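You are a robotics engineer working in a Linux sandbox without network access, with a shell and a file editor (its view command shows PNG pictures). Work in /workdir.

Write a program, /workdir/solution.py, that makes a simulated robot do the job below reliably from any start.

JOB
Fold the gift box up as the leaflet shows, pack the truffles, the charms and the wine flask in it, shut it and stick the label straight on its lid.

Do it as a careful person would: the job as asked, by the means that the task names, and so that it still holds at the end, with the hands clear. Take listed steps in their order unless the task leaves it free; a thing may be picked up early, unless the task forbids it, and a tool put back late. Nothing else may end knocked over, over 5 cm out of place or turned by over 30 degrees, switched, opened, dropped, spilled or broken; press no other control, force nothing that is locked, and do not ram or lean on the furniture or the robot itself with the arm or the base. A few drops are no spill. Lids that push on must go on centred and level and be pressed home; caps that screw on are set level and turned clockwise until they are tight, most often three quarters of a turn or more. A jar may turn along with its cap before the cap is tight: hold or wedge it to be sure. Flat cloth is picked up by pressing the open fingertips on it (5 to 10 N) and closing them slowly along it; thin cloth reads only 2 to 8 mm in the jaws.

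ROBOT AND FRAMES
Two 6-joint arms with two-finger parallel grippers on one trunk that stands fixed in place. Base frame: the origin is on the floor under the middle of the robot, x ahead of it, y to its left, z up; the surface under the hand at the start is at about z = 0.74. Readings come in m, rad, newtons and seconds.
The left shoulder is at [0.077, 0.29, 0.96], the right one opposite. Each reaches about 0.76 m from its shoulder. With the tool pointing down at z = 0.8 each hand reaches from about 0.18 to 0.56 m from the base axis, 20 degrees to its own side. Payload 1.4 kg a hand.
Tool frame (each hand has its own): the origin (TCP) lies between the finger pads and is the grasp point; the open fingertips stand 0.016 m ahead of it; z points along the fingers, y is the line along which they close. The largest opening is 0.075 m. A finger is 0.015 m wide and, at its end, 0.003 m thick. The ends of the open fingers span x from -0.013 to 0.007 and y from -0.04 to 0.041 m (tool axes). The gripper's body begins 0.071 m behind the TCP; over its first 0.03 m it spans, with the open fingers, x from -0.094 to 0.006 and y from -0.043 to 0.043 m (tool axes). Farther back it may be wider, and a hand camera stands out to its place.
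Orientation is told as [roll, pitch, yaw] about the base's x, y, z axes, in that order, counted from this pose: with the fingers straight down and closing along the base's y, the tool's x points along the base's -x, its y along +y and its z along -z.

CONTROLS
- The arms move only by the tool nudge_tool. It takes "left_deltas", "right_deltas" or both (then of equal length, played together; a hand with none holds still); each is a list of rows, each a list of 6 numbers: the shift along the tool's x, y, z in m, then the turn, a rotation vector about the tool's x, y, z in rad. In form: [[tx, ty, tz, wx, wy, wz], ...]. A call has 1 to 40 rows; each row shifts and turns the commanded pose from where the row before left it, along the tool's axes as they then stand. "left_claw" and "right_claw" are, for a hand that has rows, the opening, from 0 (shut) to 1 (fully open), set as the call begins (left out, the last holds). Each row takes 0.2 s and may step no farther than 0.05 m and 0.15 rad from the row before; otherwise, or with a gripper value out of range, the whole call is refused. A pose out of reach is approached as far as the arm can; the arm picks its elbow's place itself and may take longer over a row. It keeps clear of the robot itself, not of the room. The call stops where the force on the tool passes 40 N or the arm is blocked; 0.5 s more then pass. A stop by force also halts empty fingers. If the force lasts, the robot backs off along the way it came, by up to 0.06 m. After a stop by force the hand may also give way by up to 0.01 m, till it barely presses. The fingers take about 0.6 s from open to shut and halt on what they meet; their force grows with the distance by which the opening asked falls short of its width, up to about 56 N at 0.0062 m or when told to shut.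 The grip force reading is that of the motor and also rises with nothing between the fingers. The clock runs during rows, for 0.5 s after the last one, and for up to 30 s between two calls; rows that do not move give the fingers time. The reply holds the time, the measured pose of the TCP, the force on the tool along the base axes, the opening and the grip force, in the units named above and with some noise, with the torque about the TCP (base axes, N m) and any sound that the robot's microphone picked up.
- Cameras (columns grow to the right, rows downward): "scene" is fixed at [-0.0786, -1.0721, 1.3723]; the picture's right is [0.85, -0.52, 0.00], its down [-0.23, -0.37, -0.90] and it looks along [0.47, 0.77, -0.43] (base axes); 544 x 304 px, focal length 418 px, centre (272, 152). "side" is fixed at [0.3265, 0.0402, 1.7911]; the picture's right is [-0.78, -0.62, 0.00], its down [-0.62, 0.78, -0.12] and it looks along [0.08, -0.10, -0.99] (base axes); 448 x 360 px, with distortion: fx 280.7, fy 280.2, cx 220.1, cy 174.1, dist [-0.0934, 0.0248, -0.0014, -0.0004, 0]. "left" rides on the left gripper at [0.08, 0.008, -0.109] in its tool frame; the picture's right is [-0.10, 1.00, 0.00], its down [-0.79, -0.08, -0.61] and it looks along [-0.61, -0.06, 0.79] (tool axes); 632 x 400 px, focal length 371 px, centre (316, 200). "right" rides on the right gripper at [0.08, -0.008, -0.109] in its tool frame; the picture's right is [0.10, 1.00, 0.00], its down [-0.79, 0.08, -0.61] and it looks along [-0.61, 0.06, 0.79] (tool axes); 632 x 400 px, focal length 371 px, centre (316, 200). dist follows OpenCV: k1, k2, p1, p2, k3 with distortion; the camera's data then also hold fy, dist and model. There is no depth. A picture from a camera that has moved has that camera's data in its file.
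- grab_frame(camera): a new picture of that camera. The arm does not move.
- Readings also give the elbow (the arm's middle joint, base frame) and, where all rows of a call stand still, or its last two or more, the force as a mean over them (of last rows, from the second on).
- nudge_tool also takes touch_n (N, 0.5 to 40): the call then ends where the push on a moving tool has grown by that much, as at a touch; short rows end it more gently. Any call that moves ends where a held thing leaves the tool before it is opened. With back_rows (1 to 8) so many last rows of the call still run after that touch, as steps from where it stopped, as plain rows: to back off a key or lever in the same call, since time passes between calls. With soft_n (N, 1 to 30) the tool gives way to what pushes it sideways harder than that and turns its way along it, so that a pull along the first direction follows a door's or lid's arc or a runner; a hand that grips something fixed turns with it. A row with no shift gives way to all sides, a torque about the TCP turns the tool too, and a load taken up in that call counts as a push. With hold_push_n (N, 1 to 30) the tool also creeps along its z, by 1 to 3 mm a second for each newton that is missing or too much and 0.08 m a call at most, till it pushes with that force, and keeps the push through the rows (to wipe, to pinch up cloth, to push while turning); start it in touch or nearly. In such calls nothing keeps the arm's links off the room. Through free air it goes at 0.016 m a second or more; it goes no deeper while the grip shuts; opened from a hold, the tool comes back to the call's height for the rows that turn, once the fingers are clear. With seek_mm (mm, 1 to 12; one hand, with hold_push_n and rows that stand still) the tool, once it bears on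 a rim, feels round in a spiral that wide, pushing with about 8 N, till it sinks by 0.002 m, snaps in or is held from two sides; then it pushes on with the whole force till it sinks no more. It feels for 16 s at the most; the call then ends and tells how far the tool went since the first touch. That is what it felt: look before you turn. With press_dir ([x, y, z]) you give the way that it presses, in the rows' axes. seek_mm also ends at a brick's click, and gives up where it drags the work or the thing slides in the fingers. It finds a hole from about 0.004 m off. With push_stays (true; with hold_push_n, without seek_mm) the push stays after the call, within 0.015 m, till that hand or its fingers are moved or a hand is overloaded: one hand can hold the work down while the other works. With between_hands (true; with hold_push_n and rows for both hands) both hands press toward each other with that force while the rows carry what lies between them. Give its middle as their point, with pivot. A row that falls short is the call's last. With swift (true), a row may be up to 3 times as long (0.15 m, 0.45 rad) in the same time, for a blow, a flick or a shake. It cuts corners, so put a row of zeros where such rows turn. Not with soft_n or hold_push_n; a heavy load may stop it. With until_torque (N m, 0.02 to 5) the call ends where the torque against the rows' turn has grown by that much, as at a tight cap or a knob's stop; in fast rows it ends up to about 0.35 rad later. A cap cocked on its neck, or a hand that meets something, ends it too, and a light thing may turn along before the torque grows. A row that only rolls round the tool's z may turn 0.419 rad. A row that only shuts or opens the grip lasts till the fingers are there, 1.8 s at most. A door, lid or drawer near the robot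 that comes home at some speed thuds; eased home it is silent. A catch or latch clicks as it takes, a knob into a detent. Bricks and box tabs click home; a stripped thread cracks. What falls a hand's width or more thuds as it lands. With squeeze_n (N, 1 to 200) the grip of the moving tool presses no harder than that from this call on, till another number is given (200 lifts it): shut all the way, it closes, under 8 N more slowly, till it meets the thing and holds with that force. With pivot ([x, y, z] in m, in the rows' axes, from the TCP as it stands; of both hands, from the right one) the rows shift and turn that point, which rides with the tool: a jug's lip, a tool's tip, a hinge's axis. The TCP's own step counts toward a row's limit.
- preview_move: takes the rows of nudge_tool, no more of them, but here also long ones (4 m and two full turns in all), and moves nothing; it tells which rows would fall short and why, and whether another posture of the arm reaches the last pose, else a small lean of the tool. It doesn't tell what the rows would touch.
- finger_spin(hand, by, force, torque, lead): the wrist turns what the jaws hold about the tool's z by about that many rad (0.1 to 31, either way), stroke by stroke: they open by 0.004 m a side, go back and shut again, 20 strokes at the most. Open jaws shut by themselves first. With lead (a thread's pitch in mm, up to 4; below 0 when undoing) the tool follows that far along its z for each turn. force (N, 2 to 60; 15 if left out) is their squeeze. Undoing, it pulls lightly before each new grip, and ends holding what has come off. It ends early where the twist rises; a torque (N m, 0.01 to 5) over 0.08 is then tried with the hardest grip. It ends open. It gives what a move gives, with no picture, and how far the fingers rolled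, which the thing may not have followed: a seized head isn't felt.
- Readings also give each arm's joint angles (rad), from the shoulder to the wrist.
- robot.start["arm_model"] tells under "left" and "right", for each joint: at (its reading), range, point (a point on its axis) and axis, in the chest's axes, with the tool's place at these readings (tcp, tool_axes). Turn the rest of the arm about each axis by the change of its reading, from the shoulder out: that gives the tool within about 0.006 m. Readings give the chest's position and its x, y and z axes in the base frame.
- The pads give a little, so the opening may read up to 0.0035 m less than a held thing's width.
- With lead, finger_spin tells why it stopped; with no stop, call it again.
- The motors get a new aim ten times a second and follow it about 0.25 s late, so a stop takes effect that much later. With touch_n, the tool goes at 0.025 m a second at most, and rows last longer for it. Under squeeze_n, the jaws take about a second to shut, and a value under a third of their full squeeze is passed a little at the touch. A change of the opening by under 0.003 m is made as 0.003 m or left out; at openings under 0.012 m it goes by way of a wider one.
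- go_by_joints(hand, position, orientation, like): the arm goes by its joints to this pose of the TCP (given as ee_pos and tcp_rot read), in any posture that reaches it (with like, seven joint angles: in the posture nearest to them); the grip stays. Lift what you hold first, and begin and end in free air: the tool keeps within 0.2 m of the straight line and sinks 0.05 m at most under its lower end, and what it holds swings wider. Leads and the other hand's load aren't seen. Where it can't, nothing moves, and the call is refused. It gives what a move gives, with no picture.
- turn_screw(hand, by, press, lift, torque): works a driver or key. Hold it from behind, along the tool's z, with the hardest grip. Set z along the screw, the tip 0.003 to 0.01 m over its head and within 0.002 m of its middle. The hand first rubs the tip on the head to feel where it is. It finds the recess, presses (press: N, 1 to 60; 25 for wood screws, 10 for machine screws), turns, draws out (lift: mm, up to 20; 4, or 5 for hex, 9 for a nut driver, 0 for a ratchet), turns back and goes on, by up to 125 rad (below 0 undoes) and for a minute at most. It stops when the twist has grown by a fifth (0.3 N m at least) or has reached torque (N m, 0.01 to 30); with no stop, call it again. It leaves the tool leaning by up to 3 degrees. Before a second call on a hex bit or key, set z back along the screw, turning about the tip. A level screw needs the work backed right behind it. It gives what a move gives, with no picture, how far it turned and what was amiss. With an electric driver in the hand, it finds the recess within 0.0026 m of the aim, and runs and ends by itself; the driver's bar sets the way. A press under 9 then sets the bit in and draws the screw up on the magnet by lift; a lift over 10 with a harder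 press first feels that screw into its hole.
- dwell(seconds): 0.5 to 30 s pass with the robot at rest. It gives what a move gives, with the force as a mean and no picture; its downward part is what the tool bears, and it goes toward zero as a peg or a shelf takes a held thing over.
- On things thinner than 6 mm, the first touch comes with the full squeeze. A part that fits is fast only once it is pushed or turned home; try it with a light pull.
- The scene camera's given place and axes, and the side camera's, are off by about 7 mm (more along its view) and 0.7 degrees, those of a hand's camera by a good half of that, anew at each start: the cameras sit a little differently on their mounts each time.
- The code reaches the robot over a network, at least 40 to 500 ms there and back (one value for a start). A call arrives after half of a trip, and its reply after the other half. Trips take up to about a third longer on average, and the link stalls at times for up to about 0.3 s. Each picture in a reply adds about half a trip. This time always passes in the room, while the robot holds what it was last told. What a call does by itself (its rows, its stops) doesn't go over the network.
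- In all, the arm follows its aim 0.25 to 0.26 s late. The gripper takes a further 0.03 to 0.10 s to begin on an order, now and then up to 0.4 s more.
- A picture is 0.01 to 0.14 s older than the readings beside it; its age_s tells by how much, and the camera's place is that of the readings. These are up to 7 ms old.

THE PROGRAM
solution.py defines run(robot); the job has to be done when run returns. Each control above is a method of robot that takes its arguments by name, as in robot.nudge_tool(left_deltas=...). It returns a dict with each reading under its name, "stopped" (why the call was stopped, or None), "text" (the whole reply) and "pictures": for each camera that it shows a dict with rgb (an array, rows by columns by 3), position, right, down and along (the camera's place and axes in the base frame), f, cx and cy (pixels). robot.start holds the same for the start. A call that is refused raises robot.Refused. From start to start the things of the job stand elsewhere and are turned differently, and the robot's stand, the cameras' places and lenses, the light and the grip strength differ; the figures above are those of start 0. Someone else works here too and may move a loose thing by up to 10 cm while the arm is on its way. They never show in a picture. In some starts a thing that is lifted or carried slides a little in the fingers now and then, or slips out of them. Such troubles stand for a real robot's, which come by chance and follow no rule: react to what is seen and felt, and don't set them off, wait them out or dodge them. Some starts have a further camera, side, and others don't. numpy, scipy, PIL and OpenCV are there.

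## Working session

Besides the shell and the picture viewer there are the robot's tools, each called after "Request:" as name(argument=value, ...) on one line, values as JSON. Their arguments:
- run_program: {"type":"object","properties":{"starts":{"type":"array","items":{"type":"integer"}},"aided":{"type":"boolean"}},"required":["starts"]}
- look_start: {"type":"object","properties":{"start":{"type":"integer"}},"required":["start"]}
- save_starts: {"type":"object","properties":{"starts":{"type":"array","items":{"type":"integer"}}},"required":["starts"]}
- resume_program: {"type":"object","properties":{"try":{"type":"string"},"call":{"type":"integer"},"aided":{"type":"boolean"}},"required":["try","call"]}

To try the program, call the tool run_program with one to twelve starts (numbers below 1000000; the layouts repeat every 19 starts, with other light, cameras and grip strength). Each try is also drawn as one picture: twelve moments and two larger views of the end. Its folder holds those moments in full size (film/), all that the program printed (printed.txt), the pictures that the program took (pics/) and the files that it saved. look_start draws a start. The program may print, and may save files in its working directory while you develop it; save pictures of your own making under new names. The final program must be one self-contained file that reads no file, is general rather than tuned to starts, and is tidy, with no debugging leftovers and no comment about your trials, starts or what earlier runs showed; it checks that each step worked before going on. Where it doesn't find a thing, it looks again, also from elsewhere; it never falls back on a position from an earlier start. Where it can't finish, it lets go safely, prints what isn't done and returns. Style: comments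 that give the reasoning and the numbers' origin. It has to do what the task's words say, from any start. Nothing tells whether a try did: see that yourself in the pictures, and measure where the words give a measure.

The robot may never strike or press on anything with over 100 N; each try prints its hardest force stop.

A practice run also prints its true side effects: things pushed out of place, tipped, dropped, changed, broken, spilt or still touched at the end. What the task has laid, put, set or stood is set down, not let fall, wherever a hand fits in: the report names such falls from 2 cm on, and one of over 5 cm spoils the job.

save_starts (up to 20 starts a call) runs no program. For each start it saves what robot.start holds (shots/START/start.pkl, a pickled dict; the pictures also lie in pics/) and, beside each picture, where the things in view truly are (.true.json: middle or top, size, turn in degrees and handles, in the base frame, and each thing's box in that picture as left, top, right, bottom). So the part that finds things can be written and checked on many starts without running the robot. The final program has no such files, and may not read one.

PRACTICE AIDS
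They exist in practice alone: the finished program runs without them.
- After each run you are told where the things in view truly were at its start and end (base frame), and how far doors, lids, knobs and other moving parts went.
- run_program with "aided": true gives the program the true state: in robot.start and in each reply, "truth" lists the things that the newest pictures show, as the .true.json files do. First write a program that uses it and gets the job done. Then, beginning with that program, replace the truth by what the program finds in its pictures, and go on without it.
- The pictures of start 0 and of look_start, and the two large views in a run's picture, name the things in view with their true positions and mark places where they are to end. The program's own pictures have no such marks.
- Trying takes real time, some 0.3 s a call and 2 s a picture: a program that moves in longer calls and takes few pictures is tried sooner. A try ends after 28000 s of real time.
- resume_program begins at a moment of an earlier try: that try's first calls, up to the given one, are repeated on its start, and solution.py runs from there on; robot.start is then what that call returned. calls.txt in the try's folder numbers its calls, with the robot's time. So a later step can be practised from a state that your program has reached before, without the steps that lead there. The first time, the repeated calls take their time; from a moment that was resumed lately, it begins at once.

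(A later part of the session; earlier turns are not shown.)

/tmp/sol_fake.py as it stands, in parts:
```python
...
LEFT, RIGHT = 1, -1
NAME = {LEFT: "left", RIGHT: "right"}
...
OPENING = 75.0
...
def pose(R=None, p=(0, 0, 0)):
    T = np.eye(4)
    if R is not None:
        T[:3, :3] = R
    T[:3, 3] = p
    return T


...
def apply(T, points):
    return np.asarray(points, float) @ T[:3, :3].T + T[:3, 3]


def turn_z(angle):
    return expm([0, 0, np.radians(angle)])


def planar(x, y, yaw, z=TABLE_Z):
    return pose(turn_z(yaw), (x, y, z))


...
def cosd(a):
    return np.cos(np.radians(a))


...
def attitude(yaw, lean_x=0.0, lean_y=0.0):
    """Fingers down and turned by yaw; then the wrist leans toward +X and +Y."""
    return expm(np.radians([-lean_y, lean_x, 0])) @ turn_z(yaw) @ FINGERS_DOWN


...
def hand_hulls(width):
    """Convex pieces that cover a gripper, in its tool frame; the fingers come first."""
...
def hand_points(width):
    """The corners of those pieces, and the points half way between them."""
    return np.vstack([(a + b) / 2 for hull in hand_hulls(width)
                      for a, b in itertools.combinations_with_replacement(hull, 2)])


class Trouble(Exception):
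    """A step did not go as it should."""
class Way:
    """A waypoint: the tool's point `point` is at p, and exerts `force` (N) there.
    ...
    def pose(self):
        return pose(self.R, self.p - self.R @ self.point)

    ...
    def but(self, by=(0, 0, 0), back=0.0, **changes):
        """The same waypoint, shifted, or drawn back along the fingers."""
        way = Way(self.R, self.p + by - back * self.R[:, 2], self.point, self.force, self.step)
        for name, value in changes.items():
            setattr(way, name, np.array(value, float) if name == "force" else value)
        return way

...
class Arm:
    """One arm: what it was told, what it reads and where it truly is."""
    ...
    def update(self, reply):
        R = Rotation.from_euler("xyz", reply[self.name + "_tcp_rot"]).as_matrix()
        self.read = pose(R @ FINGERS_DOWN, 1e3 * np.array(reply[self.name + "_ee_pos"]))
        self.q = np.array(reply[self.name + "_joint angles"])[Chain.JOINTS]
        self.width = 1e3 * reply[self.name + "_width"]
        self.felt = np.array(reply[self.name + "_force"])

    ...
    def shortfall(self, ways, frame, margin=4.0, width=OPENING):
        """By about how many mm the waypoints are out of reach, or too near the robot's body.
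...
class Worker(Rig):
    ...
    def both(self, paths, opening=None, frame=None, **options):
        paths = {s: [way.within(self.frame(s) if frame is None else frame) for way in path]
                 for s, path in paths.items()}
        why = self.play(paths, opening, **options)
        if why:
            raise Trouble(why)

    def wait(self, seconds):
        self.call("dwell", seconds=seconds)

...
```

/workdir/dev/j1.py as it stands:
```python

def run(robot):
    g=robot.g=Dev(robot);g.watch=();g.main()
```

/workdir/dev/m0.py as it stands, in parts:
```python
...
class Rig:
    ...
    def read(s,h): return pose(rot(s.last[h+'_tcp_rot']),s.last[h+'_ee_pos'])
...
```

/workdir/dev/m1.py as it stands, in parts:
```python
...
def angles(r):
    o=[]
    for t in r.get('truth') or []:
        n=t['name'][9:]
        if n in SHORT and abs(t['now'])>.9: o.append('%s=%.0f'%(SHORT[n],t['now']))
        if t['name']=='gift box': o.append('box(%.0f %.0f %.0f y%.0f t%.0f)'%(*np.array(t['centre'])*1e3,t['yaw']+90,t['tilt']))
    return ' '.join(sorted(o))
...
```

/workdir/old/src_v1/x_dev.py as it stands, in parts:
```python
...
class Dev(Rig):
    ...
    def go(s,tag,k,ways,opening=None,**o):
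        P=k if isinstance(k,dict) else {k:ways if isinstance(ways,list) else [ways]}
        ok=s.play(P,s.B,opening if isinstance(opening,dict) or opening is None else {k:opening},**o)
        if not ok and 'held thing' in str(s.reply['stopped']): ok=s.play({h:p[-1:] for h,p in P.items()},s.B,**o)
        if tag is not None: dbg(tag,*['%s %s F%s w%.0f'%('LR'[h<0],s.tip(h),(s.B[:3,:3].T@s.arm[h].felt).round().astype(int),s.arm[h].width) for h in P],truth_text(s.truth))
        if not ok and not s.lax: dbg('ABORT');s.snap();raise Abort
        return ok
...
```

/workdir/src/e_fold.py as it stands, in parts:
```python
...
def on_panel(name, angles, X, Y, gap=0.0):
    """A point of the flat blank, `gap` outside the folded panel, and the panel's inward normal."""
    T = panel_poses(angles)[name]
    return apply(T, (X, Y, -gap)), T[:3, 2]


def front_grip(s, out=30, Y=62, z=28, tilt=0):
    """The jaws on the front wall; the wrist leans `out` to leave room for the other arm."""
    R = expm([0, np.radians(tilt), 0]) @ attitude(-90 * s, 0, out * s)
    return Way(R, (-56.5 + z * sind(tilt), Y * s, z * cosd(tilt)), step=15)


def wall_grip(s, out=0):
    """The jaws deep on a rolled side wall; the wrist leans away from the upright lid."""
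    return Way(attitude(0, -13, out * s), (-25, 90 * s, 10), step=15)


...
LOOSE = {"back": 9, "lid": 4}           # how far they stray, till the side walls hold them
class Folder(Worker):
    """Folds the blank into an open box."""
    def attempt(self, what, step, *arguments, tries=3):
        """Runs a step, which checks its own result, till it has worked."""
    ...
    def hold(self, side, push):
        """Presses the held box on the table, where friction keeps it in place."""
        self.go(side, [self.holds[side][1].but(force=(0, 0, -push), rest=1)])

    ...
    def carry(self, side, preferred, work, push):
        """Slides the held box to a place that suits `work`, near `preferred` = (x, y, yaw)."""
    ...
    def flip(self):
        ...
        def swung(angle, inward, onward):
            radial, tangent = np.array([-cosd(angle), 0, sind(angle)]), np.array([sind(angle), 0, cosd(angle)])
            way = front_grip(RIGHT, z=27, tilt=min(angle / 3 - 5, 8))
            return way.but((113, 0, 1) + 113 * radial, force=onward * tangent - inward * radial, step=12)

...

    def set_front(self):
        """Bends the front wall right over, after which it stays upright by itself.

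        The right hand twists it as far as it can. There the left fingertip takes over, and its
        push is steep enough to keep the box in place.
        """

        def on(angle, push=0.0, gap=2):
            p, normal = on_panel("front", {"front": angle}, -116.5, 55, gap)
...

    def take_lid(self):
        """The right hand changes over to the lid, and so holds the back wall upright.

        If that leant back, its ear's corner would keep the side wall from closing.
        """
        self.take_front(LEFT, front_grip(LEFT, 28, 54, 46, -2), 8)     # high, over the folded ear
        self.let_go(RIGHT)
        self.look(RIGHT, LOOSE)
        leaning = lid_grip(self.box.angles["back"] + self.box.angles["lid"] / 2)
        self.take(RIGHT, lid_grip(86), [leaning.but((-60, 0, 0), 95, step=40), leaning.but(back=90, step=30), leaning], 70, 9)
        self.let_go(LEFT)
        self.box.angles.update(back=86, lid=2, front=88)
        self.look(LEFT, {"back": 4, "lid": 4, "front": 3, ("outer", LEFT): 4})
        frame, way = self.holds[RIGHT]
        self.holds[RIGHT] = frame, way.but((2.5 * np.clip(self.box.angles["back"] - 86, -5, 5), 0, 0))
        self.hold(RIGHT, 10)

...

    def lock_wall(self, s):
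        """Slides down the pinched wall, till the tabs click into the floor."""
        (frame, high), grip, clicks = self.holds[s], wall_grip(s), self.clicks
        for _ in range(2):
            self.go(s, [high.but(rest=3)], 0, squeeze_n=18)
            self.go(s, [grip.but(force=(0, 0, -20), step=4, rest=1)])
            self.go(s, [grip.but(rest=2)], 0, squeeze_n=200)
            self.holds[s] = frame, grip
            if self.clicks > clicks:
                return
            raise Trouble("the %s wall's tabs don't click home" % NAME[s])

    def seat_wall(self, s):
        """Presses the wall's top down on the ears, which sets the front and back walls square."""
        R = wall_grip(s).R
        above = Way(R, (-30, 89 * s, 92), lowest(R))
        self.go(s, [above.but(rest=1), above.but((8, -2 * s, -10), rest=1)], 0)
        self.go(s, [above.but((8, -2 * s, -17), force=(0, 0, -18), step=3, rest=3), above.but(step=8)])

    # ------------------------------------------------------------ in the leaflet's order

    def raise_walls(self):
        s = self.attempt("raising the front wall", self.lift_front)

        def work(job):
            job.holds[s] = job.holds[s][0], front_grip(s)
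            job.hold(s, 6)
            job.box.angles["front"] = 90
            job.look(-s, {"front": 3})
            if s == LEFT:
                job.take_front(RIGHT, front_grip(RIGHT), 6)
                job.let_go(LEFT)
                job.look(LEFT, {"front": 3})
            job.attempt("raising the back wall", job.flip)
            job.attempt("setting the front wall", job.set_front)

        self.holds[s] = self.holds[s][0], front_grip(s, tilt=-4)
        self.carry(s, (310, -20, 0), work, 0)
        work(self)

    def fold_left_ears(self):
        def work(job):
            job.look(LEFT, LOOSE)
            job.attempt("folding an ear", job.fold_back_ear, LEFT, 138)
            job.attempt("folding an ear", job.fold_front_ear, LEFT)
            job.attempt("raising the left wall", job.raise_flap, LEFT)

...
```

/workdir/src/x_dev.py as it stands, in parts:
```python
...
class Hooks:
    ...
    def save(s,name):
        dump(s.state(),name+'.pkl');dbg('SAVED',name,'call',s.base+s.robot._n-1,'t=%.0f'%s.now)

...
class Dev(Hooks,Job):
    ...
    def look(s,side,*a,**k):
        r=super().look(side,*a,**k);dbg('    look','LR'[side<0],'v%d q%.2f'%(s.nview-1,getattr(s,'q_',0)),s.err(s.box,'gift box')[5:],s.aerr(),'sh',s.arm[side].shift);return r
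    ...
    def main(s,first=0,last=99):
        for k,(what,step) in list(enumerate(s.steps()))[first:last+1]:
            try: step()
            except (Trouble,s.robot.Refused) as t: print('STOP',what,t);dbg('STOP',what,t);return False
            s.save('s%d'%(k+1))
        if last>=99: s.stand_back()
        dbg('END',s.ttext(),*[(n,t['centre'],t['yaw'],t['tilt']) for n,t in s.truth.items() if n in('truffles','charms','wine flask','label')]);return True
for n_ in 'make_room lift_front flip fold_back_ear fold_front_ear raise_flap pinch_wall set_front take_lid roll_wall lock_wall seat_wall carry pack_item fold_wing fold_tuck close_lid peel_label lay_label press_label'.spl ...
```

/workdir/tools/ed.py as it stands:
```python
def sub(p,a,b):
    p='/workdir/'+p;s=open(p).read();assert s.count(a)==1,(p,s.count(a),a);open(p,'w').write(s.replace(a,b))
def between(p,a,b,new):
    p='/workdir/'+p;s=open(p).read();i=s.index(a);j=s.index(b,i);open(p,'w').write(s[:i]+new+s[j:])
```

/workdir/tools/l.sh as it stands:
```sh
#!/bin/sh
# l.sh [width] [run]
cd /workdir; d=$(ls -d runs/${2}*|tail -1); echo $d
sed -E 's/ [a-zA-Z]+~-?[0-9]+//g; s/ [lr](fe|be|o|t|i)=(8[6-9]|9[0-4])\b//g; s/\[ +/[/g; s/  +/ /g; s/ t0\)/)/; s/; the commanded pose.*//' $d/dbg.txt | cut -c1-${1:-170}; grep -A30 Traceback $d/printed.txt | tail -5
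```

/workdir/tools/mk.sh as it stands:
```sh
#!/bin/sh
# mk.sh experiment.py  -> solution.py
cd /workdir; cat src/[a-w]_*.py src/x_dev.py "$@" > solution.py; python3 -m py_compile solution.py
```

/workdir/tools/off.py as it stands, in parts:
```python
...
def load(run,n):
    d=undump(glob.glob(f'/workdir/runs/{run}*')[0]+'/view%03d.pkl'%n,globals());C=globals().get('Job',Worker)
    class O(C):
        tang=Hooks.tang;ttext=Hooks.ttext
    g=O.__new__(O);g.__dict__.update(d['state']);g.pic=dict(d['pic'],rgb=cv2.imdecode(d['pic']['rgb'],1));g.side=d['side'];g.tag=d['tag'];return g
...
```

```bash
cd /workdir && PYTHONPATH=tools python3 - <<'E'
from ed import *
between('src/e_fold.py','    def set_front(self):','    def take_lid(self):','''    def overfold_front(self, top):
        """Bends the front wall right over, to `top` degrees.

        The right hand twists it as far as it can. From there the left presses on it with its
        jaws astride the edge, so that the box can't slide away under the push.
        """

        def astride(angle, width, push=0.0, above=0.0, step=5):
            # The near fingertip bears on the wall's face; shut to 14 mm, the far finger meets the edge.
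            p, _ = on_panel("front", {"front": angle}, -127.5 - 13 / cosd(angle), 58)
            return Way(attitude(-90, 0, 18), p + (0, 0, above), (0, -width / 2, 16), (0, 0, -push), step)

        twist = [front_grip(RIGHT, 30 + tilt / 9, tilt=tilt).but(force=(0, 0, -6)) for tilt in (0, 15, 30, 42)]
        self.go(RIGHT, twist)
        self.go(LEFT, [astride(132, 26, 0, 50, 40).but((0, 60, 0)), astride(132, 26, 0, 30, 25),
                       astride(132, 26, 0, 6, 10), astride(132, 26, 2)], 26)
        self.go(LEFT, [astride(133, 14, 3).but(rest=3)], 14)
        self.both({RIGHT: [twist[-1].but(force=(0, 0, 0), rest=3)], LEFT: [astride(134, 14, 6)]}, {RIGHT: 38})
        self.go(LEFT, [astride((134 + top) / 2, 14, 9), astride(top, 14, 12).but(rest=2)])
        self.wait(3)
        self.go(LEFT, [astride(140, 14, 6), astride(132, 14, 4)])
        self.go(RIGHT, [twist[-1].but(rest=3)], 0)
        self.go(LEFT, [astride(132, 24, 0, 3).but(rest=2), astride(132, 24, 0, 35, 15),
                       astride(132, 24, 0, 60, 30).but((0, 60, 0))], 24)
        self.go(RIGHT, twist[::-1])

    def set_front(self):
        """Creases the front wall so that it stays upright by itself."""
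        # The side flaps bend the ears back a little, and the right hand the back wall.
        ears = [("front ear", s) for s in NAME]
        for top in (147, 151, 155):
            self.overfold_front(top)
            self.go(RIGHT, [front_grip(RIGHT).but(rest=3)], 40)
            self.box.angles.update(dict.fromkeys(ears, -5), front=84, back=58)
            self.look(LEFT, {**LOOSE, "front": 6, **dict.fromkeys(ears, 6)})
            rest, self.box.angles["front"] = self.box.angles["front"], 90
            self.go(RIGHT, [front_grip(RIGHT).but(rest=3)], 0)
            self.hold(RIGHT, 8)
            if rest > 81:
                return
        raise Trouble("the front wall springs back too far")

''')
sub('src/e_fold.py','job.attempt("setting the front wall", job.set_front)','job.set_front()')
between('src/e_fold.py','    def lock_wall(self, s):','    def seat_wall(self, s):','''    def lock_wall(self, s):
        """Slides down the pinched wall, till the tabs click into the floor."""
        (frame, high), grip, clicks = self.holds[s], wall_grip(s), self.clicks
        for k in range(3):
            if k or self.arm[s].width > 9.5:    # wider than two layers and an ear
                # The tabs have stuck on the floor short of their slots. A low pinch shifts them.
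                self.go(s, [high.but((0, -3 * s, 0), rest=2), grip.but((0, -7 * s, 0), step=8)], 36)
                self.go(s, [grip.but((0, -2 * s, 0), rest=5)], 0, squeeze_n=200)
                if self.clicks > clicks:
                    break
                self.go(s, [grip.but(rest=2), high.but(step=10)], 20)
            self.go(s, [high.but(rest=4)], 0, squeeze_n=18)
            self.go(s, [grip.but(force=(0, 0, -16), step=4, rest=1)])
            if self.clicks > clicks:
                break
        else:
            raise Trouble("the %s wall's tabs don't click home" % NAME[s])
        self.go(s, [grip.but(rest=2)], 0, squeeze_n=200)
        self.holds[s] = frame, grip

''')
sub('src/x_dev.py',"pinch_wall set_front","pinch_wall overfold_front set_front")
E
cat > dev/k1.py <<'E'

def run(robot):
    g=robot.g=Dev(robot,'097_start20/c94',94);g.watch=('overfold_front','set_front');g.split=('overfold_front',)
    g.set_front()
E
tools/mk.sh dev/k1.py; cat tools/fakeall.sh; sed -n 1,200p tools/fake.py | wc
```

```text
#!/bin/sh
cd /workdir; export OMP_NUM_THREADS=1 OPENBLAS_NUM_THREADS=1
(python3 tools/fake.py 0 1 2 3 4 5 6 7 8 > /tmp/f1.txt 2>&1 &  FD=2 python3 tools/fake.py 9 10 11 12 13 14 15 16 17 18 > /tmp/f2.txt 2>&1; wait); cat /tmp/f1.txt /tmp/f2.txt | cut -c1-260
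    100     351    7005
```

Request:
resume_program(try="097_start20", call=94, aided=true)

```text
start 20: the program crashed; ended at 302 s after 88 calls; force stops 0; side effects: gift box front is still touched; picture: runs/098_start20/film.png
truly, at the start (base frame, m): gift box middle [0.324, -0.036, 0.741], turned -121.0 degrees; truffles middle [0.369, 0.286, 0.753], turned -81.0 degrees; gift box inside top [0.328, -0.038, 0.743], turned -121.0 degrees; charms middle [0.285, 0.274, 0.753], turned -81.0 degrees; wine flask middle [0.453, 0.299, 0.755], turned 9.0 degrees; label middle [0.338, -0.446, 0.815], turned -64.0 degrees; gift box left front ear middle [0.306, 0.11, 0.741], turned to -0.0 degrees (shut 90.0, open 0.0); gift box left outer wall middle [0.391, 0.075, 0.741], turned to -0.0 degrees (shut 90.0, open 0.0); gift box left wall top middle [0.411, 0.108, 0.741], turned to 0.0 degrees (shut 90.0, open 0.0); gift box left inner wall middle [0.431, 0.141, 0.741], turned to 0.0 degrees (shut 90.0, open 0.0); gift box front wall middle [0.246, 0.012, 0.741], turned to 0.0 degrees (shut 90.0, open 0.0); gift tray middle [0.369, 0.286, 0.746], turned -81.0 degrees; gift box right front ear middle [0.187, -0.087, 0.741], turned to -0.0 degrees (shut 90.0, open 0.0); gift box right outer wall middle [0.258, -0.146, 0.741], turned to -0.0 degrees (shut 90.0, open 0.0); gift box right wall top middle [0.238, -0.179, 0.741], turned to 0.0 degrees (shut 90.0, open 0.0); gift box left back ear middle [0.462, 0.016, 0.741], turned to 0.0 degrees (shut 90.0, open 0.0)
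truly, at the end (base frame, m): gift box middle [0.318, -0.062, 0.742], turned -93.0 degrees; truffles middle [0.369, 0.286, 0.753], turned -81.0 degrees; gift box inside top [0.322, -0.063, 0.743], turned -93.0 degrees; charms middle [0.285, 0.274, 0.753], turned -81.0 degrees; wine flask middle [0.453, 0.299, 0.755], turned 9.0 degrees; label middle [0.338, -0.446, 0.815], turned -64.0 degrees; gift box right front ear middle [0.256, -0.175, 0.776], turned to -1.3 degrees (shut 90.0, open 0.0); gift box front wall middle [0.262, -0.06, 0.777], turned to 90.3 degrees (shut 90.0, open 0.0); gift box right outer wall middle [0.312, -0.191, 0.742], turned to 0.1 degrees (shut 90.0, open 0.0); gift box right wall top middle [0.31, -0.23, 0.742], turned to 0.1 degrees (shut 90.0, open 0.0); gift box left front ear middle [0.268, 0.055, 0.776], turned to -0.2 degrees (shut 90.0, open 0.0); gift box right back ear middle [0.388, -0.181, 0.77], turned to 0.2 degrees (shut 90.0, open 0.0); gift box back wall middle [0.394, -0.066, 0.772], turned to 57.5 degrees (shut 90.0, open 0.0); gift box right inner wall middle [0.308, -0.268, 0.742], turned to 0.1 degrees (shut 90.0, open 0.0); gift box left wall top middle [0.326, 0.105, 0.742], turned to 0.5 degrees (shut 90.0, open 0.0); gift box left outer wall middle [0.325, 0.067, 0.742], turned to 0.0 degrees (shut 90.0, open 0.0)
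truly, parts that move: gift box left front ear turns from 90 (shut) to 0 (open) degrees: -0 at the start, -0.3 to 1.1 on the way, -0.2 at the end; gift box left outer wall turns from 90 (shut) to 0 (open) degrees: -0 at the start, -0.4 to 2.4 on the way, 0 at the end; gift box left wall top turns from 90 (shut) to 0 (open) degrees: 0 at the start, 0 to 1.6 on the way, 0.5 at the end; gift box left inner wall turns from 90 (shut) to 0 (open) degrees: 0 at the start, 0 to 0.3 on the way, 0 at the end; gift box front wall turns from 90 (shut) to 0 (open) degrees: 0 at the start, -46 to 134 on the way, 90.3 at the end; gift box right front ear turns from 90 (shut) to 0 (open) degrees: -0 at the start, -2.9 to -0 on the way, -1.3 at the end; gift box right outer wall turns from 90 (shut) to 0 (open) degrees: -0 at the start, -4.1 to 2.3 on the way, 0.1 at the end; gift box right wall top turns from 90 (shut) to 0 (open) degrees: 0 at the start, 0 to 0.1 on the way, 0.1 at the end
Traceback (most recent call last):
  File "solution.py", line 2008, in run
    g.set_front()
    ~~~~~~~~~~~^^
  File "solution.py", line 1944, in f
    try: r=getattr(super(Dev,s),name)(*a,**k)
           ~~~~~~~~~~~~~~~~~~~~~~~~~~^^^^^^^^
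  File "solution.py", line 1333, in set_front
    raise Trouble("the front wall springs back too far")
<run_path>.Trouble: the front wall springs back too far
```

```bash
cd /workdir && tools/l.sh 150 098 | head -42; tools/l.sh 150 098 | grep look
```

```text
runs/098_start20
 c95 R [-57 -62 28]>[-57 -64 27] F[0 0 5] w2 | B=66 F=89 box(324 -54 y-2)
 c96 R [-49 -62 27]>[-50 -65 26] F[-2 1 9] w2 | B=66 F=104 box(324 -54 y-3 t1)
 c97 R [-43 -62 24]>[-43 -66 23] F[-2 0 8] w2 | B=62 F=119 box(326 -55 y-4 t2)
 c98 R [-38 -62 21]>[-40 -66 20] F[-1 -1 8] w2 | B=44 F=132 rfe=-3 ro=2 box(329 -57 y-5 t2)
 c99 L [-23 118 90]>[-24 118 90] F[-1 0 0] w26 | F=132 b=46 rfe=-3 ro=2 box(329 -57 y-5 t2)
 c100 L [-23 58 70]>[-24 58 70] F[-2 2 0] w26 | F=132 b=46 rfe=-3 ro=2 box(329 -57 y-5 t2)
 c101 L [-23 58 46]>[-23 57 47] F[-1 0 1] w26 | B=44 F=132 rfe=-3 ro=2 box(329 -57 y-5 t2)
 c102 L [-23 58 40]>[-23 59 40] F[0 0 0] w26 | B=44 F=132 rfe=-3 ro=2 box(329 -57 y-5 t2)
 c103 L [-22 58 40]>[-24 60 39] F[5 1 2] w19 | B=44 F=130 rfe=-2 ro=2 box(326 -56 y-4 t1)
 c104 R [-38 -62 21]>[-40 -63 22] F[0 0 0] w38 L [-21 58 39]>[-26 61 39] F[1 0 10] w15 | B=45 F=122 box(329 -57 y-4)
 c105 L [-15 58 36]>[-24 62 37] F[-2 2 15] w16 | B=45 F=124 box(329 -57 y-4)
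 c106 L [-10 58 32]>[-21 63 34] F[-2 2 25] w17 | B=45 F=127 box(329 -57 y-4)
 c108 L [-16 58 36]>[-24 60 37] F[1 0 14] w16 | B=45 F=125 box(330 -57 y-4)
 !! stopped in row 2 (left hand): the held thing left the tool
 c110 L [-23 58 40]>[-27 62 37] F[-1 -1 2] w14 | B=53 F=97 box(350 -57 y-3)
 c111 R [-38 -62 21]>[-34 -63 13] F[-5 3 7] w3 | B=51 F=125 box(337 -52 y1 t1)
 c112 L [-23 58 43]>[-22 57 43] F[-2 1 0] w24 | B=50 F=128 box(338 -55 y0)
 c113 L [-23 58 75]>[-22 59 74] F[0 0 -1] w24 | B=50 F=128 box(338 -55 y0)
 c114 L [-23 118 100]>[-22 118 100] F[2 -1 -1] w24 | F=128 b=52 box(338 -55 y0)
 c115 R [-38 -62 21]>[-33 -65 13] F[-2 1 2] w2 | F=128 b=52 box(338 -55 y0)
 c116 R [-43 -62 24]>[-36 -64 19] F[3 0 -1] w2 | F=116 b=56 box(337 -56 y0 t1)
 c117 R [-49 -62 27]>[-48 -63 27] F[2 0 -1] w2 | F=104 b=61 box(329 -57 y-2 t3)
 c118 R [-57 -62 28]>[-60 -60 30] F[2 1 1] w2 | F=91 b=60 lo=2 box(321 -56 y-3 t4)
215 c94 overfold_front | F=91 b=60 lo=2 box(321 -56 y-3 t4)
 c119 R [-57 -62 28]>[-61 -61 30] F[1 0 -1] w40 | F=76 b=63 box(323 -56 y-3)
 c120 L [-30 150 145]>[-29 152 145] F[1 -1 0] w75 | B=59 F=76 box(323 -56 y-3)
 look L v34 q0.97 e(-4.0 0.6 y-0.3) L-7 sh [1.6 -0.3 -1.2]
 c123 R [-57 -62 28]>[-60 -61 30] F[-1 0 0] w2 | B=59 F=90 box(320 -58 y-3)
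 c124 R [-57 -62 28]>[-61 -64 29] F[2 0 2] w2 | B=60 F=90 box(319 -59 y-3)
 c125 R [-57 -62 28]>[-61 -63 29] F[0 0 1] w2 | B=60 F=91 box(319 -59 y-3)
 c126 R [-49 -62 27]>[-53 -65 27] F[-3 1 4] w2 | B=60 F=105 box(320 -60 y-3 t1)
 c127 R [-43 -62 24]>[-47 -67 24] F[-2 0 6] w2 | B=60 F=120 box(322 -61 y-4 t2)
 c128 R [-38 -62 21]>[-42 -68 21] F[-2 1 9] w2 | B=44 F=132 rfe=-2 box(324 -62 y-5 t2)
 c129 L [-23 118 90]>[-23 119 90] F[-1 0 0] w26 | F=132 b=44 rfe=-2 box(324 -62 y-5 t2)
 c130 L [-23 58 70]>[-23 58 70] F[-2 2 0] w26 | B=44 F=132 rfe=-2 box(324 -62 y-5 t2)
 c131 L [-23 58 46]>[-24 58 47] F[0 1 1] w26 | B=44 F=132 rfe=-2 box(324 -62 y-5 t2)
 c132 L [-23 58 40]>[-25 59 39] F[-2 2 0] w26 | B=44 F=132 rfe=-2 box(324 -62 y-6 t2)
 c133 L [-22 58 40]>[-24 59 38] F[4 -1 2] w18 | B=44 F=131 box(323 -62 y-5 t1)
 c134 R [-38 -62 21]>[-43 -63 23] F[2 0 0] w38 L [-21 58 39]>[-25 60 40] F[0 -1 12] w15 | B=43 F=125 box(324 -63 y-5)
 c135 L [-14 58 35]>[-22 61 36] F[-2 2 18] w16 | B=43 F=129 box(324 -63 y-5)
 c136 L [-8 58 29]>[-20 61 32] F[0 0 27] w18 | B=43 F=134 box(324 -63 y-5)
 look L v34 q0.97 e(-4.0 0.6 y-0.3) L-7 sh [1.6 -0.3 -1.2]
 look L v36 q0.97 e(-3.5 1.6 y-0.4) L-7 sh [1.7 0.1 -1.3]
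 look L v38 q0.97 e(-4.2 1.0 y-1.1) rfe-4 L-7 sh [1.5 -0.3 -0.9]
```

```bash
cd /workdir && cat tools/off.py | head -30; cat > /tmp/r.py <<'E'
import sys;sys.path.insert(0,'/workdir/tools')
import pickle,numpy as np,glob
src=''.join(open(f).read() for f in sorted(glob.glob('/workdir/src/[a-w]_*.py')));G={};exec(src,G);globals().update(G)
st=pickle.load(open('/workdir/shots/0/start.pkl','rb'));A=Arm(RIGHT,st)
for out in (25,35,45):
  print('out',out)
  for yaw in (0,-15,-30,-45):
    print(yaw,[ [round(A.shortfall([front_grip(RIGHT,out,z=48,tilt=t) for t in (0,30,60)],planar(x,y,yaw),6,10)) for x in (290,330,370,410)] for y in (-120,-50,20,90)])
E
python3 /tmp/r.py
```

```text
"""offline access to saved views: from off import *"""
import sys,os,glob,json,time
os.makedirs('/tmp/fake',exist_ok=True);os.chdir('/tmp/fake')
exec(''.join(open(f).read() for f in sorted(glob.glob('/workdir/src/[a-x]_*.py'))));os.chdir('/workdir')
def load(run,n):
    d=undump(glob.glob(f'/workdir/runs/{run}*')[0]+'/view%03d.pkl'%n,globals());C=globals().get('Job',Worker)
    class O(C):
        tang=Hooks.tang;ttext=Hooks.ttext
    g=O.__new__(O);g.__dict__.update(d['state']);g.pic=dict(d['pic'],rgb=cv2.imdecode(d['pic']['rgb'],1));g.side=d['side'];g.tag=d['tag'];return g
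def overlay(v,things,text='',sc=.6,reach=3):
    im=np.clip(v.rgb,0,255).astype('u1')[...,::-1].copy();im[v.hidden>0]//=2;im=cv2.resize(im,None,fx=sc,fy=sc,interpolation=cv2.INTER_AREA if sc<1 else cv2.INTER_CUBIC)
    for t in things:
        _,P,n,e,ok=t.edges(v,reach)
        for u,o in zip(((v.project(P)+.5)*sc).astype(int),ok):
            if 0<=u[0]<im.shape[1] and 0<=u[1]<im.shape[0]: im[u[1]:u[1]+2,u[0]:u[0]+2]=(0,255,0) if o else(255,255,0)
    cv2.putText(im,text,(3,14),0,.45,(0,0,0),3);cv2.putText(im,text,(3,14),0,.45,(0,255,255),1);return im
def sheet(ims,cols=4,out='/workdir/v/a.png'):
    h=max(i.shape[0] for i in ims);w=max(i.shape[1] for i in ims);ims=[np.pad(i,((0,h-i.shape[0]),(0,w-i.shape[1]),(0,0))) for i in ims];ims+=[ims[0]*0]*(-len(ims)%cols)
    cv2.imwrite(out,np.vstack([np.hstack(ims[i:i+cols]) for i in range(0,len(ims),cols)]))
out 25
0 [[27, 107, 259, 278], [25, 117, 214, 264], [34, 196, 205, 243], [73, 152, 197, 200]]
-15 [[8, 9, 70, 223], [8, 0, 44, 195], [8, 0, 28, 126], [8, 0, 41, 116]]
-30 [[12, 7, 0, 10], [12, 7, 0, 0], [12, 7, 0, 0], [12, 7, 0, 0]]
-45 [[20, 12, 0, 0], [20, 12, 0, 0], [20, 12, 0, 0], [20, 12, 0, 0]]
out 35
0 [[13, 77, 254, 261], [3, 59, 278, 231], [0, 50, 224, 207], [0, 66, 130, 172]]
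-15 [[13, 0, 24, 118], [13, 0, 0, 60], [13, 0, 0, 15], [13, 0, 0, 0]]
-30 [[20, 17, 0, 0], [20, 17, 0, 0], [20, 17, 0, 0], [20, 17, 0, 0]]
-45 [[20, 20, 8, 0], [20, 20, 8, 0], [20, 20, 8, 0], [20, 20, 8, 0]]
out 45
0 [[6, 53, 154, 303], [0, 17, 106, 263], [0, 0, 71, 151], [0, 0, 51, 102]]
-15 [[18, 0, 2, 49], [18, 0, 0, 0], [18, 0, 0, 0], [18, 0, 0, 0]]
-30 [[55, 18, 0, 0], [20, 18, 0, 0], [20, 18, 0, 0], [20, 18, 0, 0]]
-45 [[46, 20, 18, 0], [21, 20, 18, 0], [21, 20, 18, 0], [21, 20, 18, 0]]
```

```bash
cd /workdir && PYTHONPATH=tools python3 - <<'E'
from ed import *
between('src/e_fold.py','    def overfold_front(self, top):','    def take_lid(self):','''    def set_front(self):
        """Twists the front wall right over, after which it stays upright by itself."""
        grip, ears = front_grip(RIGHT), [("front ear", s) for s in NAME]
        for top in (58, 61, 64):
            twist = [front_grip(RIGHT, 30 + 5 * t, tilt=top * t).but(force=(0, 0, -5 - 5 * t))
                     for t in np.linspace(0, 1, 6)]
            self.go(RIGHT, twist)
            self.wait(3)
            self.go(RIGHT, twist[::-1])
            self.go(RIGHT, [grip.but(rest=3)], 36)
            # The side flaps have bent the ears back a little, and the hand the back wall.
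            self.box.angles.update(dict.fromkeys(ears, -5), front=84, back=56)
            self.look(LEFT, {**LOOSE, "front": 6, **dict.fromkeys(ears, 6)})
            rest, self.box.angles["front"] = self.box.angles["front"], 90
            self.go(RIGHT, [grip.but(rest=3)], 0)
            self.hold(RIGHT, 8)
            if rest > 81:
                return
        raise Trouble("the front wall springs back too far")

''')
sub('src/e_fold.py','Y=62, z=28, tilt=0','Y=62, z=35, tilt=0')
sub('src/e_fold.py','front_grip(RIGHT, z=27, tilt=min(angle / 3 - 5, 8))','front_grip(RIGHT, tilt=min(angle / 3 - 5, 8))')
sub('src/e_fold.py','way.but((113, 0, 1) + 113 * radial','way.but((113, 0, 0) + 113 * radial')
sub('src/e_fold.py','''            job.set_front()

        self.holds[s] = self.holds[s][0], front_grip(s, tilt=-4)
        self.carry(s, (310, -20, 0), work, 0)
        work(self)
''','''
        self.holds[s] = self.holds[s][0], front_grip(s, tilt=-4)
        self.carry(s, (310, -20, 0), work, 0)
        work(self)
        # With the box turned to the right, the twist is a sideways one for the wrist.
        self.carry(RIGHT, (345, -10, -18), Folder.set_front, 8)
        self.set_front()
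''')
sub('src/x_dev.py',"pinch_wall overfold_front set_front","pinch_wall set_front")
E
cat > dev/k1.py <<'E'

def run(robot):
    g=robot.g=Dev(robot,'097_start20/c35',35);g.watch=('set_front','lock_wall','pinch_wall')
    g.main(1,4)
E
tools/mk.sh dev/j1.py; time python3 tools/fake.py 1 9 | cut -c1-300; tools/mk.sh dev/k1.py
```

```text
1 t=699 311,-55,1 347,-39,-19 332,-94,-2 330,1,0 330,52,0 360,-1,27 351,-2,16 ([0.0, 0.0], 52, 12, -1) 
     reachR-8@fold_win:1666 reachR-8@withdraw:822
9 t=669 327,-76,0 352,-79,-17 355,-118,3 344,-15,-4 342,52,-3 380,11,23 344,4,8 ([0.0, 0.0], 52, 0, 1) 
     arms-9@lift_fro:1239 shelfL-8@carry:1158/shut:1747 shelfL-8@look:902/work:1725 shelfL-8@fold_win:1666
real	1m25.251s
user	1m25.366s
sys	0m0.048s
```

Request:
resume_program(try="097_start20", call=35, aided=true)

```text
start 20: the program ran to its end; ended at 308 s after 102 calls; force stops 0; side effects: gift box front is still touched; picture: runs/099_start20/film.png
truly, at the start (base frame, m): gift box middle [0.324, -0.036, 0.741], turned -121.0 degrees; truffles middle [0.369, 0.286, 0.753], turned -81.0 degrees; gift box inside top [0.328, -0.038, 0.743], turned -121.0 degrees; charms middle [0.285, 0.274, 0.753], turned -81.0 degrees; wine flask middle [0.453, 0.299, 0.755], turned 9.0 degrees; label middle [0.338, -0.446, 0.815], turned -64.0 degrees; gift box left front ear middle [0.306, 0.11, 0.741], turned to -0.0 degrees (shut 90.0, open 0.0); gift box left outer wall middle [0.391, 0.075, 0.741], turned to -0.0 degrees (shut 90.0, open 0.0); gift box left wall top middle [0.411, 0.108, 0.741], turned to 0.0 degrees (shut 90.0, open 0.0); gift box left inner wall middle [0.431, 0.141, 0.741], turned to 0.0 degrees (shut 90.0, open 0.0); gift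 box front wall middle [0.246, 0.012, 0.741], turned to 0.0 degrees (shut 90.0, open 0.0); gift tray middle [0.369, 0.286, 0.746], turned -81.0 degrees; gift box right front ear middle [0.187, -0.087, 0.741], turned to -0.0 degrees (shut 90.0, open 0.0); gift box right outer wall middle [0.258, -0.146, 0.741], turned to -0.0 degrees (shut 90.0, open 0.0); gift box right wall top middle [0.238, -0.179, 0.741], turned to 0.0 degrees (shut 90.0, open 0.0); gift box left back ear middle [0.462, 0.016, 0.741], turned to 0.0 degrees (shut 90.0, open 0.0)
truly, at the end (base frame, m): gift box middle [0.329, -0.099, 0.754], turned -91.0 degrees; truffles middle [0.369, 0.286, 0.753], turned -81.0 degrees; gift box inside top [0.333, -0.099, 0.755], turned -91.0 degrees; charms middle [0.285, 0.274, 0.753], turned -81.0 degrees; wine flask middle [0.453, 0.299, 0.755], turned 9.0 degrees; label middle [0.338, -0.446, 0.815], turned -64.0 degrees; gift box right front ear middle [0.269, -0.212, 0.801], turned to -7.8 degrees (shut 90.0, open 0.0); gift box front wall middle [0.274, -0.097, 0.798], turned to 82.2 degrees (shut 90.0, open 0.0); gift box right outer wall middle [0.328, -0.228, 0.759], turned to 0.1 degrees (shut 90.0, open 0.0); gift box right wall top middle [0.327, -0.267, 0.761], turned to -0.0 degrees (shut 90.0, open 0.0); gift box right inner wall middle [0.327, -0.305, 0.762], turned to -0.0 degrees (shut 90.0, open 0.0); gift box right back ear middle [0.412, -0.215, 0.769], turned to 0.2 degrees (shut 90.0, open 0.0); gift box back wall middle [0.415, -0.1, 0.765], turned to 41.8 degrees (shut 90.0, open 0.0); gift box left front ear middle [0.271, 0.018, 0.792], turned to -9.2 degrees (shut 90.0, open 0.0); gift box left outer wall middle [0.331, 0.03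, 0.75], turned to 2.3 degrees (shut 90.0, open 0.0); gift box right lid wing middle [0.489, -0.207, 0.818], turned to 0.3 degrees (shut 90.0, open 0.0)
truly, parts that move: gift box left front ear turns from 90 (shut) to 0 (open) degrees: -0 at the start, -24.2 to 0.3 on the way, -9.2 at the end; gift box left outer wall turns from 90 (shut) to 0 (open) degrees: -0 at the start, -0.4 to 2.9 on the way, 2.3 at the end; gift box left wall top turns from 90 (shut) to 0 (open) degrees: 0 at the start, 0 to 0.7 on the way, 0.6 at the end; gift box left inner wall turns from 90 (shut) to 0 (open) degrees: 0 at the start, 0 to 0.6 on the way, 0.5 at the end; gift box front wall turns from 90 (shut) to 0 (open) degrees: 0 at the start, -46 to 147 on the way, 82.2 at the end; gift box right front ear turns from 90 (shut) to 0 (open) degrees: -0 at the start, -23.6 to -0 on the way, -7.8 at the end; gift box right outer wall turns from 90 (shut) to 0 (open) degrees: -0 at the start, -4 to 1.7 on the way, 0.1 at the end; gift box right wall top turns from 90 (shut) to 0 (open) degrees: 0 at the start, 0 to 0 on the way, -0 at the end
STOP folding the ears in folding an ear: the crease has not stayed bent
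```

```bash
cd /workdir && tools/l.sh 150 099 | awk '/flip/{p=1} p' | head -40
```

```text
182 c80 flip | box(325 -51 y2)
189 c94 carry R | B=67 F=90 box(347 -40 y-17)
 c97 R [-27 -62 19]>[-29 -68 19] F[-2 -2 19] w3 | B=22 F=144 lfe=-8 rfe=-15 box(354 -46 y-22 t1)
 c99 R [-57 -62 35]>[-57 -63 35] F[2 1 4] w2 | B=31 F=90 lfe=-9 rfe=-9 box(350 -42 y-19)
 c100 R [-57 -62 35]>[-58 -61 36] F[0 -1 0] w36 | B=30 F=84 lfe=-9 rfe=-9 box(352 -43 y-19 t17)
 c101 L [-30 150 145]>[-29 148 146] F[-1 1 0] w75 | F=84 b=32 lfe=-9 rfe=-9 box(352 -43 y-19 t17)
 look L v34 q0.81 e(-6.6 -0.0 y-0.8) lfe+6 F+11 rfe+5 B-18 sh [-0.8 0.3 0.6]
 c104 R [-57 -62 35]>[-58 -62 36] F[0 0 1] w2 | F=76 b=32 lfe=-9 rfe=-8 box(348 -40 y-19 t13)
 c105 R [-57 -62 35]>[-61 -72 30] F[-1 0 1] w2 | F=84 b=33 lfe=-9 lo=3 rfe=-8 box(342 -49 y-19 t7)
208 c96 set_front | F=84 b=33 lfe=-9 lo=3 rfe=-8 box(342 -49 y-19 t7)
SAVED s2 call 105 t=208
220 c105 carry R | B=31 F=80 lfe=-9 rfe=-8 box(331 -96 y0 t10)
 look L v36 q0.97 e(-7.2 3.3 y-1.3) lfe+6 F+10 rfe+4 B-10 sh [4.1 0.9 -3.1]
 look L v38 q0.82 e(-5.2 8.8 y-2.2) lfe+6 F+7 rfe+4 lbe+66 B-7 sh [4.7 2.0 -2.8]
248 c110 fold_back_ear L TROUBLE the crease has not stayed bent | box(328 -99 y0 t9)
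 look L v40 q0.81 e(-5.4 9.4 y-1.5) lfe+6 F+8 rfe+4 lbe+65 B-7 sh [5.5 2.2 -3.2]
276 c119 fold_back_ear L TROUBLE the crease has not stayed bent | box(329 -99 y-1 t9)
 look L v42 q0.82 e(-4.6 9.9 y-1.6) lfe+6 F+8 rfe+4 lbe+65 B-7 sh [5.3 2.0 -3.3]
304 c128 fold_back_ear L TROUBLE the crease has not stayed bent | box(329 -99 y-1 t9)
STOP folding the ears in folding an ear: the crease has not stayed bent
```

```bash
cd /workdir; cat > /tmp/r.py <<'E'
import sys;sys.path.insert(0,'/workdir/tools')
import pickle,numpy as np,glob
src=''.join(open(f).read() for f in sorted(glob.glob('/workdir/src/[a-w]_*.py')));G={};exec(src,G);globals().update(G)
st=pickle.load(open('/workdir/shots/0/start.pkl','rb'));A=Arm(LEFT,st)
for pitch in (45,52,60):
  for head in (0,-15,-30):
    R=turn_z(head)@attitude(-90,-pitch)
    print(pitch,head,[ [round(A.shortfall([Way(R,(-15,50,90)),Way(R,(-18,50,60)),Way(R,(5,50,36),force=(0,0,-11))],planar(x,y,0),6,0)) for x in (300,320,345,370)] for y in (-100,-50,10)])
print(turn_z(0)@attitude(-90,-52))
E
python3 /tmp/r.py
```

```text
45 0 [[8, 0, 0, 0], [8, 0, 0, 0], [8, 0, 0, 0]]
45 -15 [[13, 8, 0, 0], [13, 8, 0, 0], [13, 8, 0, 0]]
45 -30 [[24, 11, 0, 0], [24, 11, 0, 0], [24, 11, 0, 0]]
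52 0 [[12, 0, 0, 0], [12, 0, 0, 0], [12, 0, 0, 0]]
52 -15 [[25, 12, 0, 0], [25, 12, 0, 0], [25, 12, 0, 0]]
52 -30 [[25, 23, 2, 0], [25, 23, 1, 0], [25, 23, 0, 0]]
60 0 [[23, 21, 0, 0], [21, 21, 0, 0], [20, 20, 0, 0]]
60 -15 [[24, 25, 12, 0], [23, 23, 13, 0], [22, 23, 13, 0]]
60 -30 [[25, 24, 14, 0], [25, 25, 15, 0], [25, 25, 16, 0]]
[[-3.76983928e-17  6.15661475e-01  7.88010754e-01]
 [ 1.00000000e+00  6.12323400e-17  0.00000000e+00]
 [-4.82517424e-17  7.88010754e-01 -6.15661475e-01]]
```

```bash
cd /workdir && PYTHONPATH=tools python3 - <<'E'
from ed import *
between('src/e_fold.py','    def set_front(self):','    def take_lid(self):','''    def overfold_front(self, top):
        """Bends the front wall right over, to `top` degrees.

        Twisting it, the right hand soon meets the back wall. So it opens wide, and the left goes
        on with a finger laid across the wall's edge: pressed straight down, the box stays put.
        """

        def across(angle, push=0.0, above=0.0, step=5):
            edge = on_panel("front", {"front": angle}, -127.5, 74, 0)[0]
            return Way(attitude(-90, -52), edge + (0, 0, above), (0, -5.5, 2), (0, 0, -push), step)

        twist = [front_grip(RIGHT, 30 + tilt / 6, tilt=tilt).but(force=(0, 0, -6)) for tilt in (0, 12, 24, 34)]
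        self.go(RIGHT, twist)
        self.go(LEFT, [across(124, 0, 60, 40).but((0, 70, 0)), across(124, 0, 35, 25), across(124, 0, 8, 12),
                       across(124, 6)], 0)
        self.both({RIGHT: [twist[-1].but(force=(0, 0, 0), rest=3)], LEFT: [across(127, 8)]}, {RIGHT: OPENING})
        self.go(LEFT, [across(134, 8), across(141, 9), across(top, 11).but(rest=2)])
        self.wait(3)
        self.go(LEFT, [across(138, 6), across(124, 4)])
        self.go(RIGHT, [twist[-1].but(rest=4)], 0)
        self.go(LEFT, [across(124, 0, 8), across(124, 0, 35, 15), across(124, 0, 60, 30).but((0, 70, 0))])
        self.go(RIGHT, twist[::-1])

    def set_front(self):
        """Creases the front wall so that it stays upright by itself."""
        grip, ears = front_grip(RIGHT), [("front ear", s) for s in NAME]
        for top in (148, 152, 156):
            self.overfold_front(top)
            self.go(RIGHT, [grip.but(rest=3)], 36)
            # The side flaps have bent the ears back a little.
            self.box.angles.update(dict.fromkeys(ears, -7), front=84)
            self.look(LEFT, {**LOOSE, "front": 6, **dict.fromkeys(ears, 6)})
            rest, self.box.angles["front"] = self.box.angles["front"], 90
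            self.go(RIGHT, [grip.but(rest=3)], 0)
            self.hold(RIGHT, 8)
            if rest > 81:
                return
        raise Trouble("the front wall springs back too far")

''')
sub('src/e_fold.py','''
        self.holds[s] = self.holds[s][0], front_grip(s, tilt=-4)
        self.carry(s, (310, -20, 0), work, 0)
        work(self)
        # With the box turned to the right, the twist is a sideways one for the wrist.
        self.carry(RIGHT, (345, -10, -18), Folder.set_front, 8)
        self.set_front()
''','''            job.set_front()

        self.holds[s] = self.holds[s][0], front_grip(s, tilt=-4)
        self.carry(s, (320, -20, 0), work, 0)
        work(self)
''')
sub('src/x_dev.py',"pinch_wall set_front","pinch_wall overfold_front set_front")
E
cat > /tmp/r.py <<'E'
import sys;sys.path.insert(0,'/workdir/tools')
import pickle,numpy as np,glob
src=''.join(open(f).read() for f in sorted(glob.glob('/workdir/src/[a-w]_*.py')));G={};exec(src,G);globals().update(G)
from scipy.spatial import ConvexHull
def gap(a,wa,b,wb):
    o=1e9
    for (x,wx,y,wy) in((a,wa,b,wb),(b,wb,a,wa)):
        P=apply(x.pose(),hand_points(wx))
        for h in hand_hulls(wy):
            E=ConvexHull(apply(y.pose(),h)).equations;o=min(o,(P@E[:,:3].T+E[:,3]).max(1).min())
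    return round(o)
r=front_grip(RIGHT,30+34/6,tilt=34)
for a,ab in((124,35),(124,8),(124,0),(135,0),(150,0)):
    e=on_panel("front", {"front": a}, -127.5, 74, 0)[0];print(a,ab,gap(r,75,Way(attitude(-90,-52),e+(0,0,ab),(0,-5.5,2)),0))
E
python3 /tmp/r.py
cat > dev/k1.py <<'E'

def run(robot):
    g=robot.g=Dev(robot,'099_start20/c94',94);g.watch=('overfold_front','set_front','lock_wall','pinch_wall')
    g.set_front();g.save('s2');g.main(2,4)
E
tools/mk.sh dev/k1.py
```

```text
124 35 21
124 8 7
124 0 10
135 0 9
150 0 10
```

```bash
cd /workdir && sed -i 's/-127.5, 74, 0)/-127.5, 80, 0)/' src/e_fold.py && tools/mk.sh dev/k1.py
```

```text
(no output)
```

Request:
resume_program(try="099_start20", call=94, aided=true)

```text
start 20: the program ran to its end; ended at 358 s after 76 calls; force stops 1, the hardest at 40 N; side effects: gift box lid is still touched; gift box flap is still touched; gift box right dust is still touched; gift box left side is still touched; gift box left inner is still touched; picture: runs/100_start20/film.png
truly, at the start (base frame, m): gift box middle [0.324, -0.036, 0.741], turned -121.0 degrees; truffles middle [0.369, 0.286, 0.753], turned -81.0 degrees; gift box inside top [0.328, -0.038, 0.743], turned -121.0 degrees; charms middle [0.285, 0.274, 0.753], turned -81.0 degrees; wine flask middle [0.453, 0.299, 0.755], turned 9.0 degrees; label middle [0.338, -0.446, 0.815], turned -64.0 degrees; gift box left front ear middle [0.306, 0.11, 0.741], turned to -0.0 degrees (shut 90.0, open 0.0); gift box left outer wall middle [0.391, 0.075, 0.741], turned to -0.0 degrees (shut 90.0, open 0.0); gift box left wall top middle [0.411, 0.108, 0.741], turned to 0.0 degrees (shut 90.0, open 0.0); gift box left inner wall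 middle [0.431, 0.141, 0.741], turned to 0.0 degrees (shut 90.0, open 0.0); gift box front wall middle [0.246, 0.012, 0.741], turned to 0.0 degrees (shut 90.0, open 0.0); gift tray middle [0.369, 0.286, 0.746], turned -81.0 degrees; gift box right front ear middle [0.187, -0.087, 0.741], turned to -0.0 degrees (shut 90.0, open 0.0); gift box right outer wall middle [0.258, -0.146, 0.741], turned to -0.0 degrees (shut 90.0, open 0.0); gift box right wall top middle [0.238, -0.179, 0.741], turned to 0.0 degrees (shut 90.0, open 0.0); gift box left back ear middle [0.462, 0.016, 0.741], turned to 0.0 degrees (shut 90.0, open 0.0)
truly, at the end (base frame, m): gift box middle [0.335, -0.001, 0.741], turned -88.0 degrees; truffles middle [0.369, 0.286, 0.753], turned -81.0 degrees; gift box inside top [0.339, 0.0, 0.743], turned -88.0 degrees; charms middle [0.285, 0.274, 0.753], turned -81.0 degrees; wine flask middle [0.453, 0.299, 0.755], turned 9.0 degrees; label middle [0.338, -0.446, 0.815], turned -64.0 degrees; gift box left front ear middle [0.299, 0.089, 0.777], turned to 89.5 degrees (shut 90.0, open 0.0); gift box left inner wall middle [0.332, 0.086, 0.778], turned to 94.4 degrees (shut 90.0, open 0.0); gift box left outer wall middle [0.332, 0.093, 0.777], turned to 89.6 degrees (shut 90.0, open 0.0); gift box left wall top middle [0.332, 0.09, 0.813], turned to 85.9 degrees (shut 90.0, open 0.0); gift box right lid wing middle [0.4, -0.107, 0.867], turned to -0.7 degrees (shut 90.0, open 0.0); gift box left back ear middle [0.365, 0.091, 0.777], turned to 89.5 degrees (shut 90.0, open 0.0); gift box tuck flap middle [0.398, 0.001, 0.954], turned to 0.0 degrees (shut 90.0, open 0.0); gift box lid middle [0.396, 0.001, 0.867], turned to 2.2 degrees (shut 90.0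, open 0.0); gift box front wall middle [0.277, -0.002, 0.777], turned to 87.2 degrees (shut 90.0, open 0.0); gift box back wall middle [0.393, 0.001, 0.777], turned to 86.8 degrees (shut 90.0, open 0.0)
truly, parts that move: gift box left front ear turns from 90 (shut) to 0 (open) degrees: -0 at the start, -20.2 to 145.5 on the way, 89.5 at the end; gift box left outer wall turns from 90 (shut) to 0 (open) degrees: -0 at the start, -0.5 to 90.3 on the way, 89.6 at the end; gift box left wall top turns from 90 (shut) to 0 (open) degrees: 0 at the start, 0 to 90.9 on the way, 85.9 at the end; gift box left inner wall turns from 90 (shut) to 0 (open) degrees: 0 at the start, 0 to 111.1 on the way, 94.4 at the end; gift box front wall turns from 90 (shut) to 0 (open) degrees: 0 at the start, -45.6 to 145.7 on the way, 87.2 at the end; gift box right front ear turns from 90 (shut) to 0 (open) degrees: -0 at the start, -20.2 to -0 on the way, -6.6 at the end; gift box right outer wall turns from 90 (shut) to 0 (open) degrees: -0 at the start, -4.1 to 2.3 on the way, 0.5 at the end; gift box right wall top turns from 90 (shut) to 0 (open) degrees: 0 at the start, 0 to 0.5 on the way, 0.5 at the end
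STOP folding the left side wall stopped in row 7 (left hand): the force on the tool passed its limit at 40 N (the readings are from after the stop); the commanded pose is now the measured one
```

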